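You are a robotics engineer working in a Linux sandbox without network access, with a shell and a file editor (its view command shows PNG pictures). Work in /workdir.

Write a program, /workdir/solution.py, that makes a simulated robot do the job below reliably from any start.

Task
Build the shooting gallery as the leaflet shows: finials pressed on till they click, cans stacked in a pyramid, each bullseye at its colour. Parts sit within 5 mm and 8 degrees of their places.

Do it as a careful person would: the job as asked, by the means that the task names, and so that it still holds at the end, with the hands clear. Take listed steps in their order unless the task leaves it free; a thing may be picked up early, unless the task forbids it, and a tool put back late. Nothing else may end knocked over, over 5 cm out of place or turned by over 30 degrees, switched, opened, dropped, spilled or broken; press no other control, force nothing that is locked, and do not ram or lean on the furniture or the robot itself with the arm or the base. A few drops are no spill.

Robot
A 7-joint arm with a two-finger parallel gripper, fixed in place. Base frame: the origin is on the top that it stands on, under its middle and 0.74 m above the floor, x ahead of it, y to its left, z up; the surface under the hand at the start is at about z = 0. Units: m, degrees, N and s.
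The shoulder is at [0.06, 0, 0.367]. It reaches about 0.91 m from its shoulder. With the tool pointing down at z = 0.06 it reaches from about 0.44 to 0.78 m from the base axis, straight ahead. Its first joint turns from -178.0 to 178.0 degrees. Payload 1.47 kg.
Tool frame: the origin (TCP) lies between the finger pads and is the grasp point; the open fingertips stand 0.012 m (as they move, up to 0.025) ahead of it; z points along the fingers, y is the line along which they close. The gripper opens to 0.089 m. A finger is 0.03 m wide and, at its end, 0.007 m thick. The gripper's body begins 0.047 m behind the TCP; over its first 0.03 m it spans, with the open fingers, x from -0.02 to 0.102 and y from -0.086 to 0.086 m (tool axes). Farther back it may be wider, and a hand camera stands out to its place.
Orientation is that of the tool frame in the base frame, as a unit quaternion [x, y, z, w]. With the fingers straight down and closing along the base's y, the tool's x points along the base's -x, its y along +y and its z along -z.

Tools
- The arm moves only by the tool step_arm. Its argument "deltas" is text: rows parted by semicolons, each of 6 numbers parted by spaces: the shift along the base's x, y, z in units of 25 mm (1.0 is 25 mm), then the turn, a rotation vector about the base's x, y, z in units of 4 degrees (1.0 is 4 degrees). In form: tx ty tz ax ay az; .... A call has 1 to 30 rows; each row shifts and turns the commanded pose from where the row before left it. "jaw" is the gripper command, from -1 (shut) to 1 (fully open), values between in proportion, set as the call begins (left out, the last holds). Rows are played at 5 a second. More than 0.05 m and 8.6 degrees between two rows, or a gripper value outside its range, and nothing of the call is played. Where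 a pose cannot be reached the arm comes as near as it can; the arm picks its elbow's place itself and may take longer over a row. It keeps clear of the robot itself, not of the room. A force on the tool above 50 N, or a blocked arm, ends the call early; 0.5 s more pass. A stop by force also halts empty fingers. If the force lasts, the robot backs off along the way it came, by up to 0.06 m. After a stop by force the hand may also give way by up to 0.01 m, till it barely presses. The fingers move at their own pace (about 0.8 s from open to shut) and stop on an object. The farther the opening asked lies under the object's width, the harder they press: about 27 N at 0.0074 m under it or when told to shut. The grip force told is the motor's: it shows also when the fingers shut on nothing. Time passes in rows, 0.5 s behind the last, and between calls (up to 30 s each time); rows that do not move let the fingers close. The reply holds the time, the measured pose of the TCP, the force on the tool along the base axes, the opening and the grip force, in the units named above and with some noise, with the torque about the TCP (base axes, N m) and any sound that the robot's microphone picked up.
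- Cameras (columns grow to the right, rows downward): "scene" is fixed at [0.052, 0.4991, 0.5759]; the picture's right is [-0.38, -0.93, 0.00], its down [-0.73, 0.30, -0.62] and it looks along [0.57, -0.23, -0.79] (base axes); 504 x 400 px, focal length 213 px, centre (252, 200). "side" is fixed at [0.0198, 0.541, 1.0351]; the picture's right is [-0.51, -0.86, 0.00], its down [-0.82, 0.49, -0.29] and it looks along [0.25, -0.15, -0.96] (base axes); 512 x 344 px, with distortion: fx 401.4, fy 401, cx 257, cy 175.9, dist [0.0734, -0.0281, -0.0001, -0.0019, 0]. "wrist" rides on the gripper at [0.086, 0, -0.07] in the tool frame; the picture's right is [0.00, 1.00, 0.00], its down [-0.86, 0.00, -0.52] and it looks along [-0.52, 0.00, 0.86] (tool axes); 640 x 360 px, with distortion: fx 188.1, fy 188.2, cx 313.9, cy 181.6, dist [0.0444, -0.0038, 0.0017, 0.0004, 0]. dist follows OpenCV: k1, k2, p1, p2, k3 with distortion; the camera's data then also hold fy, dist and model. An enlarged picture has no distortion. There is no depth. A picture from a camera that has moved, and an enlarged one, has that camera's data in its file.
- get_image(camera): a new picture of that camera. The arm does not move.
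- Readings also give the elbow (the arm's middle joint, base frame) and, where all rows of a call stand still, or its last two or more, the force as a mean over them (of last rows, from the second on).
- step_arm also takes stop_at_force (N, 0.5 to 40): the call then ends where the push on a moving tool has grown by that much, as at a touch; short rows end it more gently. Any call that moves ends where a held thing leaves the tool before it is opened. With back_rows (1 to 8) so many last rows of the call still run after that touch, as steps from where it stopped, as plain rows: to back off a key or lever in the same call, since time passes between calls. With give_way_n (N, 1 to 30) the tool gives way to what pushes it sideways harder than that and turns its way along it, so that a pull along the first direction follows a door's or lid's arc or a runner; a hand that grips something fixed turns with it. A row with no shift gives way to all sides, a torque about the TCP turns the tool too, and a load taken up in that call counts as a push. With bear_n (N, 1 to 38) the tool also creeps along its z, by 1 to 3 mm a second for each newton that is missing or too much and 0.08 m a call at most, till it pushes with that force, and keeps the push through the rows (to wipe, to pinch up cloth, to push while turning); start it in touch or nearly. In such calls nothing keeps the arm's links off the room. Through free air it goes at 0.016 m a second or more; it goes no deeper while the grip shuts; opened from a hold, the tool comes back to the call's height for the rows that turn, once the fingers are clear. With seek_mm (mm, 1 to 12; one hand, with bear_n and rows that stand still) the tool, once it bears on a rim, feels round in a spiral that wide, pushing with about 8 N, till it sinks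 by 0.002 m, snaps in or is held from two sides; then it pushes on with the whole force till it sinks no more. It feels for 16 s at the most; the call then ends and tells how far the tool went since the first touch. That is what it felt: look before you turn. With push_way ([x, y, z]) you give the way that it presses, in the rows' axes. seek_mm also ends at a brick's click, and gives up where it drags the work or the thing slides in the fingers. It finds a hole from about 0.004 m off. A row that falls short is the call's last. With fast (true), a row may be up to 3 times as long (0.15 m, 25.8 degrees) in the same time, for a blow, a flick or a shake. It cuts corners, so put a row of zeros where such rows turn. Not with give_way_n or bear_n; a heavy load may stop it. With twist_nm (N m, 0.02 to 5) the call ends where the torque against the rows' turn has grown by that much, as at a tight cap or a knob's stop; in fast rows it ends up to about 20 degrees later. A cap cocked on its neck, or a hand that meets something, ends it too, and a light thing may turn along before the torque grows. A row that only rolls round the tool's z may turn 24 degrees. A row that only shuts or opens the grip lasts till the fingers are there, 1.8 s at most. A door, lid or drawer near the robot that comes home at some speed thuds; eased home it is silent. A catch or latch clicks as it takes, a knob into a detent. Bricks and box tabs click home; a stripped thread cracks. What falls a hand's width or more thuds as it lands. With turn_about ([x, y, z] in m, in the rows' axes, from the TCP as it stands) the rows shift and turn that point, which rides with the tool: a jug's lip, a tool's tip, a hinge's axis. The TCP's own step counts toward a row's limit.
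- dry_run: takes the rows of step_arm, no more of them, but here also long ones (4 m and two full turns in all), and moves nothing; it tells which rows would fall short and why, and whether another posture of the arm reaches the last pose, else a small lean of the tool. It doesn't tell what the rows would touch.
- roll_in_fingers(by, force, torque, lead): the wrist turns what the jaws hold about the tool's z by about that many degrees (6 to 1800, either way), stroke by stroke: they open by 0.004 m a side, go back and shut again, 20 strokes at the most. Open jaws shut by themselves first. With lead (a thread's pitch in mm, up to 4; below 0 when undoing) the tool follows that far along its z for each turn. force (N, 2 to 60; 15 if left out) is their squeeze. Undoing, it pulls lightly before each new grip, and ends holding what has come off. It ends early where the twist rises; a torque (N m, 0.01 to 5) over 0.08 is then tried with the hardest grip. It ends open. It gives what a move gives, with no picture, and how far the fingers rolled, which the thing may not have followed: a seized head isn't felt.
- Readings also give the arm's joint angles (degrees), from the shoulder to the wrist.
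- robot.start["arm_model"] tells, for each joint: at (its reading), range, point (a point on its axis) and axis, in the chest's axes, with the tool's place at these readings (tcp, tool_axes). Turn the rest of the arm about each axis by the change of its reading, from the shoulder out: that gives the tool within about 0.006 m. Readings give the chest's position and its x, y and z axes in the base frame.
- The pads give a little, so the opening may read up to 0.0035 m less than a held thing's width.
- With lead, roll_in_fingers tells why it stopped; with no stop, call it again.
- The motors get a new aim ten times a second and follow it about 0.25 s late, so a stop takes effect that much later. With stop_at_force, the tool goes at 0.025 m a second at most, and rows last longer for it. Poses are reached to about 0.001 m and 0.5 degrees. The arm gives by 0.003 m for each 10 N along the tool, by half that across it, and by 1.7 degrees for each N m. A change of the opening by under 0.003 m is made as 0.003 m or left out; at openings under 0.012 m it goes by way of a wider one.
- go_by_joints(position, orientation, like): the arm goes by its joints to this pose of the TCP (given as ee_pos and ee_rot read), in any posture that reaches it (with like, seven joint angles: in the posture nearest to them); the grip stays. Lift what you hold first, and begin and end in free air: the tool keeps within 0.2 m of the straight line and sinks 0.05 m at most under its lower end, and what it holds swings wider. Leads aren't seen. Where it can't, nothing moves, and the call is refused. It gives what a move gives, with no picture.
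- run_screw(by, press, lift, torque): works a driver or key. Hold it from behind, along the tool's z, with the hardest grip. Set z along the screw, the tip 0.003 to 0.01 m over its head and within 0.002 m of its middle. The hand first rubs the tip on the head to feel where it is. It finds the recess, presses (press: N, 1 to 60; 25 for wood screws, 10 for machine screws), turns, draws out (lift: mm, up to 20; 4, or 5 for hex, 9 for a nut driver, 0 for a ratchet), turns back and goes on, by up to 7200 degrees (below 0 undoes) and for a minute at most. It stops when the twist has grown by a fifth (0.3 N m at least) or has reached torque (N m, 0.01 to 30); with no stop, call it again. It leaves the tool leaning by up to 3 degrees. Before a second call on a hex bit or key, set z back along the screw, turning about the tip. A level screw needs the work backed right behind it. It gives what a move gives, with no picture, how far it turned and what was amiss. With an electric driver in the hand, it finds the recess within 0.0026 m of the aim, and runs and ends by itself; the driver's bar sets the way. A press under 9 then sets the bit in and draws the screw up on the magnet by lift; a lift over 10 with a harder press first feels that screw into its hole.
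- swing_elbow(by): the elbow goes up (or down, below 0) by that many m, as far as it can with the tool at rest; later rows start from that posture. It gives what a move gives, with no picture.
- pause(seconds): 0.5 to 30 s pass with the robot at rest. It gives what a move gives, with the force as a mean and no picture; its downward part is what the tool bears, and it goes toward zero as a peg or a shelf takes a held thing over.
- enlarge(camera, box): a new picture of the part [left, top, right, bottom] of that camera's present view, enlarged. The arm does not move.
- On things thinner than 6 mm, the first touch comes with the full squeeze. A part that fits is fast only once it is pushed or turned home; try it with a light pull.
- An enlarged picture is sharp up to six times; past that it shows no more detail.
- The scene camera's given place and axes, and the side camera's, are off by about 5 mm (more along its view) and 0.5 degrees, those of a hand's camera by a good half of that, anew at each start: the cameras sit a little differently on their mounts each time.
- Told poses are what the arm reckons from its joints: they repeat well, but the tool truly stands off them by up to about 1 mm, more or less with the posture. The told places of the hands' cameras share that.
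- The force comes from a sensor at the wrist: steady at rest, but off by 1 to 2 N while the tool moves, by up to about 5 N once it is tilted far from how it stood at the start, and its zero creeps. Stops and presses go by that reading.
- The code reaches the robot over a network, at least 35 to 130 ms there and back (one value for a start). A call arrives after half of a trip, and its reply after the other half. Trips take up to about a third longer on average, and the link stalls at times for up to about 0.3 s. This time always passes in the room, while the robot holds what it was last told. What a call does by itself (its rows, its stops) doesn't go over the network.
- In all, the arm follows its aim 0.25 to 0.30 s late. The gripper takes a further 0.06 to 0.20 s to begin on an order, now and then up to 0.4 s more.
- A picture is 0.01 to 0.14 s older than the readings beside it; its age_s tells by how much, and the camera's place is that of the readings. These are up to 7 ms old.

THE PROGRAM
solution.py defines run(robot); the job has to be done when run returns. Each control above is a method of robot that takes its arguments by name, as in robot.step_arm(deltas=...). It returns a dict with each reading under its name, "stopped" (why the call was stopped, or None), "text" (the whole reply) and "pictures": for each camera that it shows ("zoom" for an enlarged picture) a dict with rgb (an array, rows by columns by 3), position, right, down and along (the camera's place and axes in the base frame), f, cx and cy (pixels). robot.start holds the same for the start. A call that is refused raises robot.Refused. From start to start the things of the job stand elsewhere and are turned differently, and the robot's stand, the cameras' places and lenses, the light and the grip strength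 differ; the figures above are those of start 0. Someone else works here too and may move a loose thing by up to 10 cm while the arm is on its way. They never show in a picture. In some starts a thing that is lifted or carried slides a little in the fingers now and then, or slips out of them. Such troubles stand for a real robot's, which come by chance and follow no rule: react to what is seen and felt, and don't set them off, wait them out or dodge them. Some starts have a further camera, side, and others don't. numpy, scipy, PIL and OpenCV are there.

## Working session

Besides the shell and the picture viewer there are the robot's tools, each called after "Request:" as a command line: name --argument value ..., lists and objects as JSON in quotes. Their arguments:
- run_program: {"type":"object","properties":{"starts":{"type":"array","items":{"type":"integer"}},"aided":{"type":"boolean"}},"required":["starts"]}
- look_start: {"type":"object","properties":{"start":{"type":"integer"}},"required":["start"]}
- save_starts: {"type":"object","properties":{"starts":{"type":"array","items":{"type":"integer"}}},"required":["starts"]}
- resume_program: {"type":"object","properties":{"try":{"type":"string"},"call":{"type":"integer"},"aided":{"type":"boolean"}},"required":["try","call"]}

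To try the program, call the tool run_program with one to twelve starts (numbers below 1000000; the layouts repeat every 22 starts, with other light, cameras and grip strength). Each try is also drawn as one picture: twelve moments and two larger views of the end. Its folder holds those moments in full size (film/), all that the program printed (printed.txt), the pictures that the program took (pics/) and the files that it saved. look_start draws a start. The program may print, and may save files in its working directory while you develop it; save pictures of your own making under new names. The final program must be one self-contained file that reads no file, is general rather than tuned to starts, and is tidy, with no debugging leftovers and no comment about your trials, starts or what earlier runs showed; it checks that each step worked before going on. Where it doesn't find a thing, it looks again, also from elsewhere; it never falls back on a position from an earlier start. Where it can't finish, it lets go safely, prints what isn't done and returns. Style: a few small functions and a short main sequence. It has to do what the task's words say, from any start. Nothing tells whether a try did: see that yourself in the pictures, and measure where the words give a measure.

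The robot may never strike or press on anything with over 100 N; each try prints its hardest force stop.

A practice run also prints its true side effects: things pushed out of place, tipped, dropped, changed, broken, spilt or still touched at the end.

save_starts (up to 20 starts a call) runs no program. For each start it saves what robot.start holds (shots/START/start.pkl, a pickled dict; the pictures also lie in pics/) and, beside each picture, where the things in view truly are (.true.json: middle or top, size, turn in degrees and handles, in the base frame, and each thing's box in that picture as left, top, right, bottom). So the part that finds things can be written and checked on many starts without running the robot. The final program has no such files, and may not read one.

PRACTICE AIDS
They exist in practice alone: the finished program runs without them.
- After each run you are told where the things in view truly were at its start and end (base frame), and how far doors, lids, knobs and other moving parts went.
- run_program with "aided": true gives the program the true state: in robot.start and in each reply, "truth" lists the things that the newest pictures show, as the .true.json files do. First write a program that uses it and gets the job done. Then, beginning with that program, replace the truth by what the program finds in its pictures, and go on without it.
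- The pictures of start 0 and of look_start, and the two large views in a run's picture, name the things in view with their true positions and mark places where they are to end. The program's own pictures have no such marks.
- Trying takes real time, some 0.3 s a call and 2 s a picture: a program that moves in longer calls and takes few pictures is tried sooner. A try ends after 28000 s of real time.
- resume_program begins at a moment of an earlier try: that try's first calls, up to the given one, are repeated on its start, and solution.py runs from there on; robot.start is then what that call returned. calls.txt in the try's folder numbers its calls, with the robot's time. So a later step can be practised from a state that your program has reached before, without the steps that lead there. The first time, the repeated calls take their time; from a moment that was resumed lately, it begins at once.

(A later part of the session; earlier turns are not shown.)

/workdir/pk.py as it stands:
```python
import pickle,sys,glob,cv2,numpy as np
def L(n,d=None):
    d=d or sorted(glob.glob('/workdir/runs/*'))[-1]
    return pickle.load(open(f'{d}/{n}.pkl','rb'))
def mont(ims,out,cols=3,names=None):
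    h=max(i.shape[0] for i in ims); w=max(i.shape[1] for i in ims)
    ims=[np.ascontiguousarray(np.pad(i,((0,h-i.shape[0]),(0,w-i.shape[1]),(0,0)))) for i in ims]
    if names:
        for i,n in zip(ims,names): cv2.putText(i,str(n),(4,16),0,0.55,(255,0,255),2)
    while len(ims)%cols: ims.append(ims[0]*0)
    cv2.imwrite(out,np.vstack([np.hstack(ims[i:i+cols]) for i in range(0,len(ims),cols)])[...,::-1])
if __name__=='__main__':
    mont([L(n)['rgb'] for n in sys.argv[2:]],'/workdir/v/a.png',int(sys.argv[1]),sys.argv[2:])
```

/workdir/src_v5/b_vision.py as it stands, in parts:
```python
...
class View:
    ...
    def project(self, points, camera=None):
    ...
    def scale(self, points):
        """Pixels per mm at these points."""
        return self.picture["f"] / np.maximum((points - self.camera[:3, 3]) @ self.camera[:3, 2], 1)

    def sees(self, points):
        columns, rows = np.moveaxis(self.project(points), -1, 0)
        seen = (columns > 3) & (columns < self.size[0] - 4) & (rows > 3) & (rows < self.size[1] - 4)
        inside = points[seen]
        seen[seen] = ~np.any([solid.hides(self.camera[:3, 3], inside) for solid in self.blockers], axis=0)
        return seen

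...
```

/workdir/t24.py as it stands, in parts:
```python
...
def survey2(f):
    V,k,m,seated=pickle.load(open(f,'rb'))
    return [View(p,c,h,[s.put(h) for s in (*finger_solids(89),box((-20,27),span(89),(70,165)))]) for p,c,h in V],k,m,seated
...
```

```bash
cd /workdir && cat src/c_kit.py | sed -n 1,285p
```

```text
# ---------------------------------------------------------------- the kit

TABLE_TOP, BOARD_TOP, BLOCK_TOP, HOLE_FLOOR, POST_TOP = -11, 18, 36, 3, 128
PAD = 15.5
DOTS = (-90, -30, 30, 90)
MAT, BOARD = box(span(351), (-124, 176), (TABLE_TOP, 0)), box(span(145), span(80), (0, BOARD_TOP))
BLOCK = box(span(54), span(18, -2), (BOARD_TOP, BLOCK_TOP))
TABLE = box(span(1500), span(1500), (-100, TABLE_TOP))
SHEET = at(0, 198, TABLE_TOP) @ turn(x=-27.3)
LEAFLET = [box(span(210), (3, 60), (0, 311)).put(SHEET), box(span(210), (232, 400), (TABLE_TOP, 50))]
LEAFLET_OUTLINE = Shape(apply(SHEET, corners(span(211), [0], [0, 311])), "any")
TUB = box((382, 620), (-31, 280), (TABLE_TOP, 68))
SURROUND, LABEL = box(span(157), span(92), (0, 12)), box(span(53), span(9, -107), span(0.1))
STOPS = [box(span(12), span(92), (0, 12)), box(span(157), span(12), (0, 12)),
         *(box(span(21, x), span(21, y), (0, 12)) for x in (-136, 136) for y in (-71, 71))]
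WALLS = [box(span(1500), (400, 500), (0, 1500)), box((-700, -590), span(1500), (0, 1500))]
GROUND = [TABLE, MAT, BOARD, BLOCK]
ROOM = [*GROUND, *STOPS, TUB, *WALLS]


def dot(x):
    return Shape(ring(7.8, BOARD_TOP, x, -68), "colour")


BOARD_SHAPES = [
    *map(dot, DOTS),
    *(Shape(ring(12.5, BLOCK_TOP, x, -2), "dark") for x in (-29, 0, 29)),
    *(Shape(ring(14.5, BLOCK_TOP, x, -2), "bright") for x in (-29, 0, 29)),
    Shape(corners(span(145), span(80), [BOARD_TOP]), "any")]


def ground(points):
    """The height of the surface under each point."""
    tops = [np.where((np.abs(points[..., :2] - solid.pose[:2, 3]) < solid.half[:2]).all(-1),
                     solid.pose[2, 3] + solid.half[2], TABLE_TOP) for solid in (MAT, BOARD, BLOCK)]
    return np.max(tops, axis=0)


@dataclass(eq=False)
class Rest:
    """A way in which a part stands or lies on a level surface.

    pose:   the part's pose over the origin
    yaws:   the headings at which it is searched for
    shapes: the outlines that it shows
    grips:  poses of the fingertips over the origin, each with a cost
    rolls:  by how much the jaws may be askew as they close on it
    """
    pose: np.ndarray
    yaws: range
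    shapes: list
    grips: list
    rolls: range = range(1)


@dataclass(eq=False)
class Kind:
    """A sort of part.

    turns:  motions that leave it looking the same
    rests:  how it may stand or lie, upright first
    holder: what keeps it upright on the mat at first
    """
    name: str
    solids: list
    turns: list
    rests: list
    holder: list = ()

    def __post_init__(self):
        self.skin = np.concatenate([solid.skin(6) for solid in self.solids])

    def cloud(self, pose):
        return apply(pose, self.skin)

    def rest(self, pose):
        return min(self.rests, key=lambda rest: tilt(pose @ inv(rest.pose)))

    def stance(self, pose):
        """The frame of the surface on which it would rest in this pose."""
        return pose @ inv(self.rest(pose).pose)

    def righted(self, pose):
        """Of the poses that look the same, the one that is nearest to a way of resting."""
        return min((pose @ turned for turned in self.turns), key=lambda same: tilt(self.stance(same)))

    def alike(self, pose):
        """The poses that look the same and have the same side up."""
        level = self.rest(pose).pose
        return [pose @ turned for turned in self.turns if tilt(level @ turned @ inv(level)) < 1]

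    def width(self, grip):
        """How far apart the jaws are when they hold it."""
        x, y, z = coordinates(grip, self.skin)
        return np.ptp(y[(np.abs(x) < PAD) & (z > -1)])

    def ways(self, pose):
        """All the poses in which it could rest at the same place."""
        return [at(*self.stance(pose)[:3, 3]) @ turn(z=yaw) @ rest.pose for rest in self.rests for yaw in rest.yaws]


@dataclass(eq=False)
class Part:
    """A part, and other poses that it may have instead."""
    kind: Kind
    colour: str
    pose: np.ndarray
    rivals: list = ()

    @property
    def solids(self):
        return [solid.put(self.pose) for solid in self.kind.solids]


def grips(heights, leans, offsets=(0,), yaws=(0,)):
    """Hand poses that lean and are shifted toward the camera. The heights of the pads' lowest corner each have a cost."""
    return [(turn(z=yaw) @ at(offset, 0, height + PAD * abs(np.sin(np.radians(lean)))) @ turn(y=lean),
             heights[height] + abs(lean) / 40 + abs(offset) / 60)
            for height, lean, offset, yaw in product(heights, leans, offsets, yaws)]


def tipping_grips(height, x, z, leans=range(30, 61, 5)):
    """Hand poses that lean toward +x, so as to tip a part up. The edge of the fingertips passes through (x, z)."""
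    return [(at(x + (z - height) / np.tan(np.radians(lean)), 0, height) @ turn(y=lean) @ at(-PAD) @ turn(z=yaw),
             1 + abs(lean - 45) / 40) for lean, yaw in product(leans, (0, 180))]


def pinches(x, z, depths=(3.5, 7), rolls=(0,), yaws=(0,), cost=0.0, leans=range(-60, 61, 10)):
    """Hand poses that have the point (x, z) between the pads, so far from their tips."""
    return [(at(x, 0, z) @ turn(x=roll) @ turn(z=yaw) @ turn(y=lean) @ at(-spot, 0, -depth) @ turn(z=flip),
             cost + abs(lean) / 40 + abs(roll) / 10 + abs(spot) / 15 + 2 - depth / 5)
            for roll, yaw, lean, spot, depth, flip
            in product(rolls, yaws, leans, (-11, -6, 0, 6, 11), depths, ANY_WAY)]


def copies(options, motions, cost):
    """The same grips, made elsewhere on the part."""
    return [(pose @ tips, own + cost) for pose, (tips, own) in product(motions, options)]


def yaw_turns(step, flips=()):
    return [flip @ turn(z=yaw) for flip in (np.eye(4), *flips) for yaw in range(0, 360, step)]


def upside_down(height):
    return at(z=height) @ turn(x=180)


def lying(radius, middle, roll=0):
    """The pose of a part that lies with its top toward +x."""
    return at(-middle, 0, radius) @ turn(y=90) @ turn(z=roll)


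def near_side(points, eye):
    return (points[:, :2] * (eye[:2] - points[:, :2])).sum(1) > 0


def from_below(points, eye):
    return np.full(len(points), eye[2] < -0.25 * norm(eye))


def clear_of_disc(points, eye):
    rays = (eye - points) / norm(eye - points, axis=1)[:, None]
    return (points[:, 2] < 21) & (DISC.distance(points + rays * np.arange(2, 60, 4)[:, None, None]).min(0) > 0.3)


def face_ring(radius, y):
    return apply(at(z=43) @ turn(x=90), ring(radius, -y))


UPRIGHT, ANY_WAY = np.eye(4), (0, 180)

POST_SHAPES = [
    Shape(np.r_[corners(span(11), span(13), [0]), corners(span(12), span(14), [1, 125])], "any"),
    Shape(corners(span(12), span(14), [125]), "any",
          lambda points, eye: (eye[2] > 130) & ((points[:, 0] < 4) | (np.abs(points[:, 1]) > 7))),
    Shape(np.r_[ring(4.2, 125, -4), ring(4.2, 145, -4), ring(2.2, 149, -4)], "any"),
    Shape(corners([12], span(3.5), [0, 118]), "dark", lambda points, eye: (eye[0] > 30) & (points[:, 2] < 115))]
POST = Kind("post", [box(span(12), span(14), (0, 125)), cylinder(4.2, (125, 149), -4)], [UPRIGHT], [
    Rest(UPRIGHT, range(0, 360, 45), POST_SHAPES, grips({90: 0}, range(-30, 31, 10), yaws=(0, 90, 180, 270))),
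    *(Rest(lying(radius, 62, roll), range(0, 360, 6), POST_SHAPES,
           tipping_grips(4, 25, 12) + tipping_grips(4, 5, 12)
           + grips({4: 0.5, 11: 1.4, 17: 2.1}, (-20, 0, 20), range(-50, 51, 20), ANY_WAY), range(-12, 13, 6))
      for radius, roll in ((12, 0), (14, 90), (12, 180), (14, 270)))],
    [box(span(20), span(22), (0, 12))])

SLAT_OUTLINE = Shape(np.r_[corners(span(114.5), span(3), [2, 34]), corners(span(112.5), span(3), [0, 36])], "colour")
SLAT_TOP = Shape(corners(span(113.5), span(3), [36]), "any")
FLAT = at(0, 18, 3) @ turn(x=90)
SLAT = Kind("slat", [box(span(114.5), span(3), (0, 36))], yaw_turns(180, [upside_down(36)]), [
    Rest(UPRIGHT, range(0, 180, 2), [SLAT_OUTLINE, SLAT_TOP],
         grips({6: 0, 16: 0.8}, range(-20, 21, 5), (20, 30))
         + grips({6: 0.7, 16: 1.5, 25: 4}, range(-20, 21, 5), (-70, -55, -35, 50, 70)), range(-9, 10)),
    Rest(FLAT, range(0, 180, 3), [SLAT_OUTLINE],
         grips({-7: 0, -3: 0.4, 1: 1.2, 3: 3}, range(-45, 46, 15), range(-90, 91, 15))
         + [(FLAT @ tips, cost) for tips, cost in grips({8: 0}, (-15, 0, 15), (0, 25), ANY_WAY)], range(-24, 25, 4))],
    [box(span(6, x), span(11), (0, 12)) for x in (-90, 90)])
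ACROSS_POSTS = at(0, 54, POST_TOP) @ FLAT

BEAM = Kind("beam", [box(span(140), span(14), (0, 12))], yaw_turns(180, [upside_down(12)]), [
    Rest(UPRIGHT, range(0, 180, 3),
         [Shape(corners(span(140), span(14), [0, 12]), "colour"), *(Shape(ring(6.5, 12, x), "dark") for x in (-124, 124))],
         grips({-4: 0, 2.5: 0.1, 6: 3}, range(-25, 26, 5), (-90, -80, -70, 35, 50, 70, 80, 90)), range(-18, 19, 3))])

LONG = (POST, SLAT, BEAM)

FINIAL_OUTLINE = Shape(np.concatenate([ring(*size) for size in ((9.9, 0), (10.5, 0.6), (10.5, 13), (9, 18), (4.5, 21))]), "any")
FINIAL_HOLE, ASKEW = Shape(ring(4.1, 0.8), "dark", from_below), [side * yaw for yaw in (4, 8, 12, 16, 20, 40, 65) for side in (-1, 1)]
FINIAL = Kind("finial", [cylinder(10.5, (0, 18)), cylinder(6, (18, 21))], yaw_turns(10), [
    Rest(UPRIGHT, range(1), [Shape(ring(9, 18), "any", near_side), FINIAL_OUTLINE],
         grips({3: 0}, range(-35, 36, 5), (-6, 0, 6)) + grips({6: 1.5}, range(-20, 21, 10), (-6, 0, 6))),
    Rest(lying(10.5, 10), range(0, 360, 45), [FINIAL_OUTLINE, FINIAL_HOLE],
         tipping_grips(1.5, -4, 10.5) + pinches(-3.5, 10.5, rolls=(0, -10, 10))
         + pinches(0.5, 10.5, (-1.5, 4), yaws=[90], cost=1) + pinches(-1, 10.5, (3.5, 6), yaws=ASKEW, cost=1.5)
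         + pinches(-1, 10.5, [1], yaws=range(-20, 21, 2), cost=2.5, leans=(-60, -55, -50, 50, 55, 60))),
    Rest(at(z=11.4) @ turn(y=150) @ at(z=-10.5), range(0, 360, 45), [FINIAL_OUTLINE, FINIAL_HOLE],
         pinches(-2, 15, (5, 9)) + pinches(-1, 13, [7], yaws=(*ASKEW, 90), cost=1.5)),
    Rest(upside_down(21), range(1), [FINIAL_OUTLINE, FINIAL_HOLE], tipping_grips(1.5, 0, 12) + pinches(0, 14))])

CAN_BAND = [Shape(ring(12.5, z), "colour", near_side) for z in (6, 22)]
CAN = Kind("can", [cylinder(12.5, (0, 28))], yaw_turns(10, [upside_down(28)]), [
    Rest(UPRIGHT, range(1), [Shape(ring(12, 28), "any"), *CAN_BAND], grips({3.5: 0}, range(-40, 41, 5), (-6, 0, 3, 6))),
    Rest(lying(12.5, 14), range(0, 180, 30), [Shape(np.r_[ring(12.5, 0), ring(12.5, 28)], "any"), *CAN_BAND],
         tipping_grips(2, -3, 12.5) + pinches(0, 12.5) + pinches(0, 12.5, (-4, 4), yaws=[90], cost=1))])

DISC = cylinder(20, span(3)).put(at(z=43) @ turn(x=90))
BULLSEYE_SHAPES = [
    Shape(np.r_[face_ring(20, -3), face_ring(20, 3)], "colour", lambda points, _: points[:, 2] > 26),
    Shape(np.r_[corners(span(6.2), span(2.2), [0]), corners(span(7), span(3), [0.8, 24])], "any", clear_of_disc)]
ON_RIM, FLAT_ON_RIM = tipping_grips(1, -2.5, 3.5), grips({1: 0}, [0], yaws=ANY_WAY)
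BULLSEYE = Kind("bullseye", [DISC, box(span(7), span(3), (0, 25))], yaw_turns(180), [
    Rest(UPRIGHT, range(0, 180, 15), BULLSEYE_SHAPES, grips({42: 0}, range(-30, 31, 10)), range(-9, 10, 3)),
    Rest(lying(3, 43, 90), range(0, 360, 30), BULLSEYE_SHAPES,
         ON_RIM + copies(ON_RIM, [turn(z=yaw + flip) for yaw in range(-45, 46, 15) for flip in ANY_WAY], 1)
         + copies(FLAT_ON_RIM, [turn(z=yaw) for yaw in range(-30, 31, 15)], 0) + copies(FLAT_ON_RIM, [at(-38)], 0.5)
         + copies(ON_RIM, [at(-33) @ turn(z=flip) for flip in ANY_WAY], 1), range(-20, 21, 5)),
    Rest(at(z=20) @ turn(y=72) @ at(z=-43), range(0, 360, 15), BULLSEYE_SHAPES,
         tipping_grips(8, 0, 16, range(20, 56, 5)) + pinches(0, 32, (4, 10), cost=1), range(-20, 21, 4))],
    [box(span(15), span(11), (0, 12))])


@dataclass(eq=False)
class Seat:
    """A place for a part.

    depth:  how far it is let down into its guides
    push:   the force that brings it home, in N
    shapes: outlines to aim by
    rounds: how often the work has been taken up at this seat
    """
    kind: Kind
    colour: str
    pose: np.ndarray
    depth: float = 0
    push: float = 3
    shapes: list = ()
    part: Part = None
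    rounds: int = 0


def hole(x, y, half_x, half_y):
    """The two rims of a chamfered hole in the board."""
    return [Shape(corners(span(half_x + grow, x), span(half_y + grow, y), [BOARD_TOP - 1.2 + grow]), "any")
            for grow in (0, 1.2)]


def peg(x):
    tip = ring(2.2, POST_TOP + 24, x, 54)
    return [Shape(np.r_[ring(4.2, POST_TOP + 12, x, 54), ring(4.2, POST_TOP + 20, x, 54), tip], "any"), Shape(tip, "any")]


def building_order(side, dots):
    """The seats in the leaflet's order. The posts and each row of cans begin at this side, 1 for right and -1 for left."""
    slats, rows = zip(("green", "teal", "blue"), BOARD_TOP + 36 * np.arange(3)), [(29, 0, -29), (14.5, -14.5), (0,)]
    return [
        *(Seat(POST, "wood", at(x, 54, HOLE_FLOOR) @ turn(z=yaw), BOARD_TOP - HOLE_FLOOR, 10, hole(x, 54, 12.2, 14.2))
          for x, yaw in ((120, 180), (-120, 0))[::side]),
        *(Seat(SLAT, colour, at(0, 54, z), POST_TOP - z, 5) for colour, z in slats),
        Seat(BEAM, "red", at(0, 54, POST_TOP), 24, 6),
        *(Seat(FINIAL, "white", at(x, 54, POST_TOP + 12), 12, 5, peg(x)) for x in (-124, 124)),
        *(Seat(CAN, "orange", at(side * x, -2, BLOCK_TOP + 28 * row)) for row, xs in enumerate(rows) for x in xs),
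        *(Seat(BULLSEYE, colour, at(x, -52, HOLE_FLOOR), BOARD_TOP - HOLE_FLOOR, 6, [*hole(x, -52, 7.3, 3.3), dot(x)])
          for colour, x in zip(dots, DOTS))]
```

```bash
cd /workdir && cat src/g_search.py; cat t30.py; cat t24.py | head -40
```

```text
# ---------------------------------------------------------------- searching for parts

PALETTE = {"wood": (160, 0.07, 0.33), "brown": (80, 0.22, 0.48), "mat": (95, -0.17, -0.05), "black": (35, -0.05, 0),
           "white": (170, -0.05, 0.06), "orange": (80, 0.6, 0.9), "red": (85, 0.8, 0.5), "yellow": (110, 0.14, 0.8),
           "green": (65, -0.65, 0.22), "teal": (95, -0.5, -0.16), "blue": (80, -0.28, -0.6)}
CELL, STOREY = 3, 6


def white_balance(view):
    """Gains that give the board its own colour."""
    points = level_grid(span(100), (25, 70), BOARD_TOP, 5).reshape(-1, 3)
    columns, rows = np.rint(view.project(points[view.sees(points)])).astype(int).T
    return np.array([180, 170, 125]) / np.median(view.picture["rgb"][rows, columns], axis=0)


def colour_shares(view, gains):
    """For each colour of the palette, how much each pixel is like it.

    Wood and white count for less where the background has that colour anyway, but a post's coarse grain tells it apart.
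    """
    values = tones(cv2.GaussianBlur(view.picture["rgb"], (0, 0), 0.8) * gains)
    pixels = np.concatenate([0.2 * np.log(values[..., :1] + 10), hues(values)], -1)
    palette = np.array([(0.2 * np.log(light + 10), *hue) for light, *hue in PALETTE.values()], np.float32)
    gaps = (palette ** 2).sum(1)[:, None, None] - 2 * np.tensordot(palette, pixels, (1, 2))
    shares = np.exp((gaps.min(0) - gaps) / 0.012)
    shares = dict(zip(PALETTE, shares / shares.sum(0)))
    light = cv2.GaussianBlur(values[..., 0], (0, 0), 2)
    grain = np.clip(cv2.GaussianBlur(np.abs(values[..., 0] - light), (0, 0), 3) / (light + 10) / 0.035, 0.3, 1)
    shares["wood"] = (shares["wood"] + shares["brown"]) * np.where(view.mask(MAT) & ~view.mask(SURROUND), 1, grain)
    shares["white"] = shares["white"] * np.where(view.mask(LABEL), 0.35, 1)
    shares["orange"] = shares["orange"] + shares["white"]
    return shares


def dot_colours(view, gains):
    """The colours of the dots on the board, from left to right."""
    columns, rows = np.rint(view.project(corners(DOTS, [-68], [BOARD_TOP]))).astype(int).T
    shares = colour_shares(view, gains)
    return max(permutations(("yellow", "red", "blue", "green")),
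               key=lambda order: sum(shares[colour][row, column] ** 0.2 for colour, row, column in zip(order, rows, columns)))


class Survey:
    """Several views of the table, and the colours on which they agree at each place and height."""

    def __init__(self, views, gains):
        self.views = [View(view.picture, view.camera, view.hand, view.blockers) for view in views]
        self.grid = level_grid(span(570), (-370, 390), 0, CELL)
        self.grid[..., 2] = ground(self.grid)
        self.doubts = [np.dstack([(-100 * np.log(0.1 + 0.9 * share)).round().astype(np.uint8)
                                  for share in colour_shares(view, gains).values()]) for view in views]
        self.own, self.blocked, self.layers = [view.blockers for view in views], -1, {}

    def block(self, solids):
        """Takes into account that these solids hide what is behind them."""
        if len(solids) != self.blocked:
            for view, own in zip(self.views, self.own):
                view.blockers = [*own, *solids]
            self.blocked, self.layers = len(solids), {}

    def likeness(self, points):
        """For each colour: near 1 where all views show it, and about 0.1 where none does."""
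        logs, weights = np.full((len(points), len(PALETTE)), 5, np.float32), np.full(len(points), 0.02, np.float32)
        for view, doubt in zip(self.views, self.doubts):
            seen = np.flatnonzero(view.sees(points))
            x, y, z = (view.camera[:3, 3] - points[seen]).T
            weight = ((z / np.sqrt(x * x + y * y + z * z)) ** 3 * min(1, view.picture["f"] / 400)).astype(np.float32)
            columns, rows = np.rint(view.project(points[seen])).astype(int).T
            logs[seen] += weight[:, None] * doubt[rows, columns]
            weights[seen] += weight
        return dict(zip(PALETTE, np.exp(-logs.T / weights / 100).astype(np.float16)))

    def layer(self, colour, z):
        if z not in self.layers:
            self.layers[z] = self.likeness(self.grid.reshape(-1, 3) + [0, 0, z])
        return self.layers[z][colour].reshape(self.grid.shape[:2]).astype(np.float32)

    def filling(self, solid, colour):
        """For each cell, how well a colour fills the solid and ends round it, if it is put there."""
        skin = solid.skin(20)
        xs, ys = (np.arange(-reach, reach + 1) * CELL for reach in np.abs(skin[:, :2]).max(0) // CELL + 4)
        zs = range(int(skin[:, 2].min() + 1 + STOREY) // STOREY * STOREY - 1, int(skin[:, 2].max()) + 1, STOREY)
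        gap = solid.distance(corners(xs, ys, zs)).reshape(len(xs), len(ys), -1).T
        inside, around = gap < -0.5, (gap > 3) & (gap < 10)
        kernels = inside / inside.sum() - around / around.sum()
        return sum(cv2.filter2D(self.layer(colour, z), -1, kernel) for z, kernel in zip(zs, kernels))

    def guesses(self, kind, colour, allowed, count):
        """For the likeliest places, yields a score and the poses that such a part could have there."""
        scores = {rest: np.array([self.filling(kind.solids[0].put(turn(z=yaw) @ rest.pose), colour) for yaw in rest.yaws])
                  for rest in kind.rests}
        best = np.max([score.max(0) for score in scores.values()], axis=0)
        peaks = np.argwhere((best == maximum_filter(best, 7)) & (best > 0.12))
        for peak in sorted(map(tuple, peaks), key=lambda peak: -best[peak])[:80]:
            near, poses = tuple(slice(max(index - 3, 0), index + 4) for index in peak), []
            for rest, score in scores.items():
                cells = score[(slice(None), *near)].reshape(len(score), -1)
                top = cells.max(1)
                distinct = top == maximum_filter(top, 1 + 2 * (25 // rest.yaws.step), mode="wrap")
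                poses += [at(*self.grid[near].reshape(-1, 3)[cells[i].argmax()]) @ turn(z=rest.yaws[i]) @ rest.pose
                          for i in np.flatnonzero(distinct & (top > 0.7 * best[peak]))]
            print('   peak', round(float(best[peak]), 2), self.grid[peak], len(poses)) if VERBOSE else 0  # dev
            poses = list(filter(allowed, poses))
            if poses and count:
                count -= 1
                yield best[peak], poses

    def slanting(self, kind, colour, known):
        """Poses for a long part that may lie anyhow: along the line on which most of its colour lies, rolled in steps."""
        body, level = kind.solids[0], kind.rests[-1].pose
        points = np.concatenate([(self.grid + [0, 0, z])[self.layer(colour, z) > 0.6] for z in range(5, 150, 2 * STOREY)])
        points = points[np.min([solid.distance(points) for solid in known], axis=0) > 4]
        if len(points) < 300:
            return []
        line = max((points[(norm(np.cross(points - a, b - a), axis=1) < 22 * norm(b - a))
                           & (norm(points - (a + b) / 2, axis=1) < body.half.max() + 25)]
                    for a, b in np.random.default_rng(0).choice(points, (1000, 2))), key=len)
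        return [kind.righted(axis_frame(line) @ turn(z=yaw) @ turn(x=roll) @ at(*-(level @ body.pose)[:3, 3]) @ level)
                for yaw in ANY_WAY for roll in range(0, 360, 30)]

    def refine(self, kind, colour, pose, views, propped):
        """How well the edges and the colour bear a pose out, and the pose fitted to the views."""
        rest, cloud = kind.rest(pose), kind.cloud(pose)[::7]
        views = [view for view in views if view.picture["f"] > 220 and view.sees(cloud).mean() > 0.15]
        twist = rest.yaws.step / 2 if len(rest.yaws) > 1 else 0
        spread = [7, 7, 8, 14, 8, twist + 2] if propped else [7, 7, 0.7, 0, 0, twist]
        for share in (1, 0.5):
            pose, quality = fit(views, rest.shapes, pose, share * np.array(spread), pose @ inv(rest.pose))
            if quality < 0.25:
                break
        cloud = kind.cloud(pose)
        if (cloud[:, 2] - ground(cloud)).min() < -4:
            quality /= 2
        core = Solid(pose @ kind.solids[0].pose, kind.solids[0].half - 1.5, kind.solids[0].round)
        agreement = float(self.likeness(core.skin(4))[colour].mean())
        print('          q %.2f a %.2f' % (quality, agreement), difference(np.eye(4), pose).round()) if VERBOSE > 1 else 0  # dev
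        return quality * min(1.0, 1.6 * agreement) - 0.08 * propped, kind.righted(pose) if propped else pose

    def rank(self, kind, colour, poses, views, propped=False):
        return sorted((self.refine(kind, colour, pose, views, propped) for pose in poses), key=lambda result: -result[0])


VERBOSE = False  # dev
from t28 import *
import dv,builtins
print=builtins.print
def gains(V):
    v=max(V[1::2],key=lambda v:v.sees(level_grid(span(100),(25,70),18,5)).mean()-norm(v.camera[:2,3])/1000)
    points = level_grid(span(100), (25, 70), BOARD_TOP, 5).reshape(-1, 3); cc,rr=np.rint(v.project(points[v.sees(points)])).astype(int).T
    return np.array([180,170,125])/np.median(v.picture['rgb'][rr,cc],axis=0)
for a in sys.argv[1:]:
    c,kn,col=a.split(':'); kind=globals()[kn]
    f=sorted(glob.glob('runs/%s/s0*.pkl'%c))[0] if '/' not in c else 'runs/%s.pkl'%c
    V,k,m,seated=survey2(f); seats=building_order(1 if apply(inv(k),SHOULDER)[0]>0 else -1,['red']*4); known=[s.put(p) for i,p in seated for s in seats[i].kind.solids]+[s.put(inv(k)) for s in STAND]
    t=time.time(); S=Survey(V,gains(V)); S.block([TUB]+[s for s in known+LEAFLET if s.bounds[1][2]>70])
    ps=S.slanting(kind,col,known+LEAFLET+ROOM[2:]); print(f,(ps[0]@kind.solids[0].pose)[:3,3].round(),axis_frame(kind.cloud(ps[0]))[:3,0].round(2))
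    fits=S.rank(kind,col,ps,S.views,True); print('t',time.time()-t)
    for q,p in fits[:4]: print('   q %.2f'%q,kind.rests.index(kind.rest(p)),difference(np.eye(4),kind.stance(p)).round())
from dv import *
def survey2(f):
    V,k,m,seated=pickle.load(open(f,'rb'))
    return [View(p,c,h,[s.put(h) for s in (*finger_solids(89),box((-20,27),span(89),(70,165)))]) for p,c,h in V],k,m,seated
def top(V):
    grid=level_grid(span(480),(-300,330),0,1.0)
    acc=np.zeros(grid.shape); w=np.zeros(grid.shape[:2])
    for v in V:
        px=v.project(grid).astype(np.float32); ok=v.sees(grid); d=v.camera[:3,3]-grid
        q=ok*(d[...,2]/norm(d,axis=-1))**12*v.picture['f']**2
        im=cv2.remap(v.picture['rgb'],px[...,0],px[...,1],cv2.INTER_LINEAR); b=q>w; acc[b]=im[b]; w[b]=q[b]
    return acc[::-1,:,::-1].astype(np.uint8)
CASES=[('019_start0/s0288','teal'),('019_start5/s0347','teal'),('019_start10/s0198','green'),('019_start15/s0231','teal'),('018_start15/s0226','teal'),('019_start2/s0230',None)]
if __name__=='__main__':
    ims=[top(survey2('runs/%s.pkl'%c)[0]) for c,_ in CASES[:4]]
    cv2.imwrite('v/a.png',np.vstack([np.hstack(ims[:2]),np.hstack(ims[2:])]))
```

```bash
cd /workdir && cat src/b_vision.py; for s in 67 73 71 86 79 70; do echo == $s; grep "Trouble\|drag\|touched\|built\|Not done" runs/027_start$s/log.txt | cut -c1-150 | sed 's/  */ /g'; ls runs/027_start$s/s0*.pkl runs/027_start$s/s1*.pkl 2>/dev/null | xargs -n1 basename | tr '\n' ' '; done
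```

```text
# ---------------------------------------------------------------- pictures

TONES = np.array([[1 / 3, 1, 0.5], [1 / 3, -1, 0.5], [1 / 3, 0, -1]], np.float32)


def tones(rgb):
    """Brightness, redness and yellowness."""
    return np.asarray(rgb, np.float32) @ TONES


def hues(values):
    """Redness and yellowness as shares of the brightness."""
    return values[..., 1:] / (values[..., :1] + 10)


def told_camera(picture):
    pose = at(*1000 * np.asarray(picture["position"]))
    axes = np.column_stack([picture["right"], picture["down"], picture["along"]])
    pose[:3, :3] = Rotation.from_matrix(axes).as_matrix()
    return pose


class View:
    """A picture, the pose of its camera, and the solids that may block the sight."""

    def __init__(self, picture, camera, hand=None, blockers=()):
        self.picture, self.camera, self.hand, self.blockers = picture, camera, hand, list(blockers)
        self.size = np.array(picture["rgb"].shape[1::-1])

    @cached_property
    def tones(self):
        return tones(cv2.GaussianBlur(self.picture["rgb"].astype(np.float32), (0, 0), 1.0))

    def project(self, points, camera=None):
        lens = self.picture
        x, y, depth = coordinates(self.camera if camera is None else camera, points)
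        x, y = np.clip(np.array([x, y]) / np.maximum(depth, 1), -3, 3)
        if "dist" in lens:
            k1, k2, p1, p2, _ = lens["dist"]
            r = x * x + y * y
            gain = 1 + k1 * r + k2 * r * r
            x, y = x * gain + 2 * p1 * x * y + p2 * (r + 2 * x * x), y * gain + 2 * p2 * x * y + p1 * (r + 2 * y * y)
        return np.stack([lens["cx"] + lens["f"] * x - 0.5, lens["cy"] + lens.get("fy", lens["f"]) * y - 0.5], -1)

    def scale(self, points):
        """Pixels per mm at these points."""
        return self.picture["f"] / np.maximum((points - self.camera[:3, 3]) @ self.camera[:3, 2], 1)

    def sees(self, points):
        columns, rows = np.moveaxis(self.project(points), -1, 0)
        seen = (columns > 3) & (columns < self.size[0] - 4) & (rows > 3) & (rows < self.size[1] - 4)
        inside = points[seen]
        seen[seen] = ~np.any([solid.hides(self.camera[:3, 3], inside) for solid in self.blockers], axis=0)
        return seen

    def mask(self, solid):
        """The pixels that a solid covers."""
        hull = cv2.convexHull(np.rint(self.project(solid.skin(60))).astype(np.int32))
        return cv2.fillConvexPoly(np.zeros(self.size[::-1], np.uint8), hull, 1) > 0

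    def sample(self, pixels):
        where = [pixels[..., 1], pixels[..., 0]]
        return np.stack([map_coordinates(self.tones[..., i], where, order=1, mode="nearest") for i in range(3)], -1)


def level_grid(xs, ys, z, step):
    x, y = np.meshgrid(np.arange(*xs, step), np.arange(*ys, step))
    return np.stack([x, y, np.full(x.shape, z)], -1).astype(float)


# ---------------------------------------------------------------- fitting outlines to pictures

@dataclass
class Shape:
    """The hull of some points, and the kind of edge it shows: bright, dark, colour or any.

    only(points, eye) tells which points of the outline can be seen from the eye.
    """
    points: np.ndarray
    edge: str
    only: object = None


@dataclass
class Marks:
    """Points of an outline, their outward directions in a view, and the edge strength along those."""
    view: View
    points: np.ndarray
    pixels: np.ndarray
    normals: np.ndarray
    strength: np.ndarray
    scale: float


def outline(view, shape, pose):
    """Visible points on the shape's outline, and the outward direction at each in the picture."""
    pixels = view.project(apply(pose, shape.points))
    hull = cv2.convexHull(pixels.astype(np.float32), returnPoints=False)[:, 0]
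    hull = np.r_[hull, hull[0]]
    sides = np.diff(pixels[hull], axis=0)
    way = np.r_[0, np.cumsum(norm(sides, axis=1))]
    stations = np.arange(2, way[-1], np.clip(way[-1] / 120, 5, 12))
    side = np.searchsorted(way, stations) - 1
    first, last = shape.points[hull[side]], shape.points[hull[side + 1]]
    share = (stations - way[side]) / np.diff(way)[side]
    near, far = view.scale(apply(pose, first)), view.scale(apply(pose, last))
    points = first + (last - first) * (share * far / (share * far + (1 - share) * near))[:, None]
    normals = sides[side][:, ::-1] * [1, -1] / np.diff(way)[side][:, None]
    keep = view.sees(apply(pose, points))
    if shape.only is not None:
        keep &= shape.only(points, apply(inv(pose), view.camera[:3, 3]))
    return points[keep], normals[keep]


def shown(views, shapes, pose):
    """Whether enough of the outlines is in sight to judge by."""
    return sum(len(outline(view, shape, pose)[0]) for view, shape in product(views, shapes)) >= 12


def edge_strength(view, pixels, normals, reach, edge):
    steps = np.arange(-reach - 1, reach + 2)[None, :, None]
    across = pixels[:, None] + steps * normals[:, None]
    along = 2 * normals[:, None, ::-1] * [1, -1]
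    values = sum(view.sample(across + k * along) for k in (-1, 0, 1)) / 3
    change = values[:, :-2] - values[:, 2:]
    around = cv2.blur(values, (9, 1))[:, 1:-1]
    light = change[..., 0] / (around[..., 0] + 10)
    colour = norm(change[..., 1:] - hues(around) * change[..., :1], axis=-1) / (around[..., 0] + 10)
    return {"bright": light.clip(0), "dark": (-light).clip(0), "colour": colour,
            "any": np.hypot(light, colour)}[edge]


def gather(views, shapes, pose, reach):
    marks = []
    for view, shape in product(views, shapes):
        points, normals = outline(view, shape, pose)
        if len(points):
            placed = apply(pose, points)
            pixels, scale = view.project(placed), float(np.median(view.scale(placed)))
            strength = edge_strength(view, pixels, normals, int(np.clip(reach * scale, 3, 200)), shape.edge)
            marks.append(Marks(view, points, pixels, normals, strength, scale))
    return marks


def sensitivity(mark, pose, frame):
    """How far each mark moves outward, in pixels, for each of the six motions of the frame."""
    local = inv(frame) @ pose
    shifted = [mark.view.project(apply(frame @ motion(step) @ local, mark.points)) for step in np.eye(6) * 0.05]
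    return ((np.array(shifted) - mark.pixels) * mark.normals).sum(-1).T / 0.05


def nearest_edges(mark):
    """The strongest edge at each mark, in pixels outward, and whether it is distinct."""
    rows, reach = np.arange(len(mark.points)), mark.strength.shape[1] // 2
    best = mark.strength[:, 1:-1].argmax(1) + 1
    before, peak, after = (mark.strength[rows, best + k] for k in (-1, 0, 1))
    fine = np.clip((after - before) / (2 * np.maximum(2 * peak - before - after, 1e-6)), -1, 1)
    return best - reach + fine, (peak > 0.035) & (peak >= before) & (peak >= after)


def search_step(marks, slopes, offset, spread, blur, random):
    """The best of many random motions, judged on edges that are blurred by so many mm."""
    count = sum(len(m.points) for m in marks)
    weight = sum((s / m.scale).T @ (s / m.scale) for m, s in zip(marks, slopes)) / count
    root = np.linalg.cholesky(inv(weight / (1.6 * blur) ** 2 + np.diag(spread ** -2)))
    tries = np.r_[np.zeros((1, 6)), random.uniform(-2, 2, (1500, 6)) @ root.T]
    score = -0.008 * (((offset + tries) / spread) ** 2).sum(1)
    for mark, slope in zip(marks, slopes):
        width, reach = max(blur * mark.scale, 1.5), mark.strength.shape[1] // 2
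        bump = -0.5 * (np.arange(-int(1.5 * width), int(1.5 * width) + 1)[None] / width) ** 2
        merit = grey_dilation(mark.strength / (mark.strength + 0.08), structure=bump, mode="constant")
        index = np.clip(np.rint(tries @ slope.T).astype(int) + reach, 0, 2 * reach)
        score += merit[np.arange(len(slope)), index].sum(1) / count
    return tries[score.argmax()]


def polish_step(marks, slopes, offset, spread):
    """A robust least-squares motion, and the share of marks that lie on an edge.

    Blur makes outlines swell or shrink a little, so that is solved for as well.
    """
    found = [nearest_edges(mark) for mark in marks]
    units = [np.hypot(0.12 * mark.scale, 0.5) for mark in marks]
    slope = np.concatenate([np.c_[s, np.ones(len(s))] / unit for s, unit in zip(slopes, units)])
    gap = np.concatenate([shift / unit for (shift, _), unit in zip(found, units)])
    distinct = np.concatenate([flag for _, flag in found])
    step, offset, spread = np.zeros(7), np.r_[offset, 0], np.r_[spread, 0.4]
    for _ in range(6):
        weight = 0.2 * distinct / (1 + ((gap - slope @ step) / 2) ** 2) ** 2
        step = np.linalg.solve((slope.T * weight) @ slope + np.diag(spread ** -2),
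                               (slope.T * weight) @ gap - offset / spread ** 2)
    return step[:6], np.mean(distinct & (np.abs(gap - slope @ step) < 2.5))


def fit(views, shapes, pose, spread, frame=None):
    """Moves the shapes from a guessed pose onto the edges in the views.

    spread tells how far off the guess may be, along and about the axes of the frame.
    Returns the pose and the share of the visible outline that was found.
    """
    spread, offset = np.maximum(np.array(spread, float), 1e-3), np.zeros(6)
    frame = pose if frame is None else frame
    local, random, quality = inv(frame) @ pose, np.random.default_rng(0), 0.0
    widest = max(spread[:3].max() / 1.6, 1.0)
    for blur in [*np.geomspace(widest, 0.3, 5), 0, 0, 0]:
        marks = gather(views, shapes, frame @ local, max(6 * blur, 0.8))
        if sum(len(m.points) for m in marks) < 12:
            return pose, 0.0
        slopes = [sensitivity(mark, frame @ local, frame) for mark in marks]
        if blur:
            step = search_step(marks, slopes, offset, spread, blur, random)
        else:
            step, quality = polish_step(marks, slopes, offset, spread)
        frame, offset = frame @ motion(step), offset + step
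    return frame @ local, quality


== 67
[489] Trouble: test drop bullseye [-275. -65. 19. 0. -0. 1.]
[489] Trouble with the yellow bullseye: test
[583] Trouble: test drop bullseye [-202. 35. 48. -0. 0. 0.]
[583] Trouble with the red bullseye: test
[674] Trouble: test drop bullseye [ 3. -44. 78. -0. -0. -0.]
[674] Trouble with the blue bullseye: test
[800] Trouble with the blue bullseye: none was found
[912] Trouble with the blue bullseye: none was found
[1025] Trouble with the blue bullseye: none was found
[1137] Trouble with the blue bullseye: none was found
[1250] Trouble with the blue bullseye: none was found
[1362] Trouble with the blue bullseye: none was found
[1474] Trouble with the blue bullseye: none was found
[1586] Trouble with the blue bullseye: none was found
[1599] Not done: blue bullseye, green bullseye
s0762.pkl s0886.pkl s1000.pkl s1111.pkl s1224.pkl s1336.pkl s1448.pkl s1560.pkl == 73
[455] Trouble: test drop can [269. -80. 62. 0. -0. 40.]
[455] Trouble with the orange can: test
[544] Trouble: test drop bullseye [-274. -65. 48. 0. -0. 1.]
[544] Trouble with the yellow bullseye: test
[637] Trouble: test drop bullseye [-111. -12. 78. -0. 0. 0.]
[637] Trouble with the red bullseye: test
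[775] Trouble: test drop bullseye [-85. -60. 78. -0. -0. 0.]
[775] Trouble with the green bullseye: test
[926] Trouble with the green bullseye: none was found
[1063] Trouble with the green bullseye: none was found
[1210] Trouble with the green bullseye: none was found
[1348] Trouble with the green bullseye: none was found
[1497] Trouble with the green bullseye: none was found
[1634] Trouble with the green bullseye: none was found
[1775] Trouble with the green bullseye: none was found
[1911] Trouble with the green bullseye: none was found
[1925] Not done: green bullseye
s0861.pkl s1011.pkl s1148.pkl s1296.pkl s1432.pkl s1583.pkl s1721.pkl s1859.pkl == 71
[315] Trouble: test drop finial [-245. 86. 182. -0. 0. 60.]
[315] Trouble with the white finial: test
[519] Trouble with the orange can: it is not where it should be
[782] Trouble: test drop bullseye [-225. -68. 78. 4. 8. 129.]
[782] Trouble with the yellow bullseye: test
[976] Trouble with the yellow bullseye: none was found
[1107] Trouble with the yellow bullseye: none was found
[1273] Trouble with the yellow bullseye: none was found
[1441] Trouble with the yellow bullseye: none was found
[1547] drag [-227.87 -75.19 60.83] [-347.62 59.2 60.83] 60 15
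[1553] touched [ 0.17 1.34 1.37 -0.04 0.06 0.18] [0.1, 0.6, 2.3]
[1556] dragged [ -2.07 -1.8 -57.34 -0.02 -0.11 0.08] [-0.7, -3.1, 8.4]
[1698] Trouble with the yellow bullseye: there is no way to grip it
[1832] drag [-206.81 -37.75 22.75] [-224.77 -13.72 22.75] 0 35
[1841] touched [-0.26 -0.29 0.11 0.05 -0.01 -0.1 ] [-1.9, 0.2, 0.5]
[1842] dragged [-1.09 -0.04 -9.83 0.11 0.14 -0.09] [-1.9, 0.5, 1.5]
[1972] Trouble with the yellow bullseye: there is no way to grip it
[2102] Trouble with the yellow bullseye: there is no way to drag it clear
[2235] drag [-209.76 -38.52 16.12] [-194.18 -12.88 16.12] 0 35
[2244] touched [-0.16 0.84 -1.71 -0.07 -0.17 0.08] [-1.7, 0.0, -0.1]
[2245] dragged [-0.28 -0.43 -1.84 -0.12 -0.07 0.07] [-3.5, -0.5, 4.6]
[2376] Trouble with the yellow bullseye: there is no way to grip it
[2387] Not done: yellow bullseye, red bullseye, blue bullseye, green bullseye
s0099.pkl s0390.pkl s0603.pkl s0871.pkl s1066.pkl s1193.pkl s1359.pkl s1526.pkl s1635.pkl s1785.pkl s1925.pkl == 86
[258] Trouble: test drop finial [-272. 74. 182. 0. 0. 25.]
[258] Trouble with the white finial: test
[350] Trouble: test drop finial [235. 141. 182. -0. -0. 31.]
[350] Trouble with the white finial: test
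[456] Trouble with the white finial: none was found
[555] Trouble with the white finial: there is no way to grip it
[677] Trouble with the white finial: none was found
[785] Trouble with the white finial: none was found
[881] Trouble with the white finial: none was found
[988] Trouble with the white finial: none was found
[1048] Trouble with the white finial: the arm was stopped in row 24: the held thing left the tool
[1301] Trouble: test drop bullseye [-275. -65. 48. -0. 0. 0.]
[1301] Trouble with the yellow bullseye: test
[1392] Trouble: test drop bullseye [-109. -11. 78. -0. 0. 0.]
[1392] Trouble with the red bullseye: test
[1512] Trouble: test drop bullseye [-25. -36. 78. -0. -0. -0.]
[1512] Trouble with the blue bullseye: test
[1564] Trouble with the blue bullseye: there is no way to grip it
[1740] Trouble: test drop bullseye [-203. -65. 78. -0. -0. 0.]
[1740] Trouble with the green bullseye: test
[1835] The shooting gallery is built.
s0425.pkl s0532.pkl s0631.pkl s0753.pkl s0862.pkl s0957.pkl s1651.pkl == 79
[377] Trouble with the orange can: the arm was stopped in row 6: the held thing left the tool
[607] Trouble: test drop bullseye [-232. -61. 78. 0. -0. 0.]
[607] Trouble with the yellow bullseye: test
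[723] Trouble with the yellow bullseye: it is not where it should be
[857] Trouble: test drop bullseye [-83. -26. 78. 0. 0. -0.]
[857] Trouble with the red bullseye: test
[952] Trouble: test drop bullseye [-152. -0. 93. -0. -0. 107.]
[952] Trouble with the blue bullseye: test
[1046] Trouble with the blue bullseye: there is no way to grip it
[1139] drag [-171.97 -28.39 18.35] [-240.2 2.73 18.35] 150 15
[1143] touched [-1.47 0.6 -1.75 -0.11 -0.1 0.08] [-0.4, 0.0, 0.6]
[1145] dragged [ -2.03 -0.42 -14.95 -0.11 -0.1 0.08] [-2.9, 1.3, 5.9]
[1237] Trouble with the blue bullseye: there is no way to grip it
[1331] drag [-173.21 -28.27 18.82] [-240.62 4.61 18.82] 150 15
[1335] touched [-0.17 0.01 -2.19 -0.03 0.25 -0.05] [0.4, -0.3, 0.9]
[1337] dragged [ 1.56 -0.1 -15.53 -0.33 -0.04 0.1 ] [-3.3, 1.5, 6.0]
[1379] Trouble with the blue bullseye: there is no way to grip it
[1434] drag [-173.93 -28.24 18.2 ] [-334.78 8.54 18.2 ] 150 15
[1441] touched [-0.54 -0.1 -1.99 0.01 -0.02 -0.04] [0.6, 0.0, 1.0]
[1444] dragged [ 2.34 2.29 -14.81 -0.11 -0.1 0.08] [-3.0, 0.8, 6.1]
[1527] Trouble with the blue bullseye: there is no way to grip it
[1618] drag [-173.68 -30.85 6.26] [-335.27 2.56 6.26] 180 0
[1622] touched [-1.04 0.67 -0.9 -0.23 0.34 0.11] [0.2, 0.1, 0.8]
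[1625] dragged [ 1.85 -0.01 -0.9 -0.23 0.34 0.11] [-2.0, 1.0, 6.5]
[1750] The shooting gallery is built.
s0687.pkl s0802.pkl s1034.pkl s1126.pkl s1213.pkl s1319.pkl s1514.pkl s1606.pkl == 70
[400] Trouble: test drop can [ 68. 37. 187. -2. 41. -53.]
[400] Trouble with the orange can: test
[589] Trouble with the orange can: it is not where it should be
[802] Trouble with the orange can: none was found
[946] Trouble with the orange can: none was found
[1099] Trouble with the orange can: none was found
[1247] Trouble with the orange can: none was found
[1396] Trouble with the orange can: none was found
[1542] Trouble with the orange can: none was found
[1690] Trouble with the orange can: none was found
[1842] Trouble with the orange can: none was found
[1990] Trouble with the orange can: none was found
[2000] Not done: orange can, yellow bullseye, red bullseye, blue bullseye, green bullseye
s0481.pkl s0670.pkl s0881.pkl s1032.pkl s1180.pkl s1329.pkl s1478.pkl s1624.pkl s1775.pkl s1924.pkl 
```

```bash
cd /workdir && cat t28.py | head -30; cat t26.py; cat > t42.py <<'EOF'
from t24 import *
import dv,builtins
print=builtins.print
# crops of the close views round a kit place
def crops(f,x,y,z=3,r=45,n=4):
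    V,k,m,seated=survey2('runs/%s.pkl'%f); p=np.array([[x,y,z]],float); out=[]
    vs=sorted([v for v in V if v.sees(p)[0]],key=lambda v:-v.scale(p)[0]*((v.camera[2,3]-z)/norm(v.camera[:3,3]-p[0]))**2)[:n]
    for v in vs:
        c=v.project(p)[0]; s=v.scale(p)[0]*r
        M=np.array([[s/190,0,c[0]-s],[0,s/190,c[1]-s]],np.float32)
        out.append(cv2.warpAffine(v.picture['rgb'],M,(380,380),flags=cv2.INTER_CUBIC|cv2.WARP_INVERSE_MAP)[...,::-1])
    while len(out)<n: out.append(np.zeros((380,380,3),np.uint8))
    return np.hstack(out)
if __name__=='__main__':
    rows=[]
    for a in sys.argv[1:]:
        f,x,y=a.split(':'); rows.append(crops(f,float(x),float(y)))
    cv2.imwrite('v/a.png',np.vstack(rows))
EOF
python3 t42.py 027_start67/s0762:37:-98 027_start73/s0861:-84:-113 027_start71/s0871:-216:-45
```

```text
from t24 import *
def first_views(d):
    r=Run(d); ns=[n for n in r.pic if n>20][:]
    ns=[n for n in sorted(r.pic) if r.log[n-1][0]=='enlarge' and n<len(r.log) and r.log[n][0]=='get_image'][:8]
    return [r.view(m) for n in ns for m in (n,n+1)]
if __name__=='__main__':
    d='runs/023_start3'; A=first_views(d); B,k,m=survey_of(d); ims=[]
    for a,b in list(zip(A,B))[:16]:
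        print(difference(a.camera,b.camera).round(2),a.picture['f'],b.picture['f'],a.picture['cx'],b.picture['cx'],a.size)
    for i in (2,4,6):
        a,b=A[i],B[i]; dd=norm(cv2.GaussianBlur(a.picture['rgb'].astype(np.float32)-b.picture['rgb'],(0,0),1.5),axis=-1)
        ims+=[b.picture['rgb'],np.dstack([np.clip(dd*6,0,255).astype(np.uint8)]*3)]
    mont(ims,'v/a.png',2)
from t24 import *
ims=[]
for d in sys.argv[1:]:
    V,k,m=survey_of(d if d.endswith('.pkl') else 'runs/'+d); im=top(V)[60:540,60:900].copy(); cv2.putText(im,d,(5,470),0,0.8,(255,0,255),2); ims.append(im[...,::-1])
mont(ims,'v/a.png',2)
```

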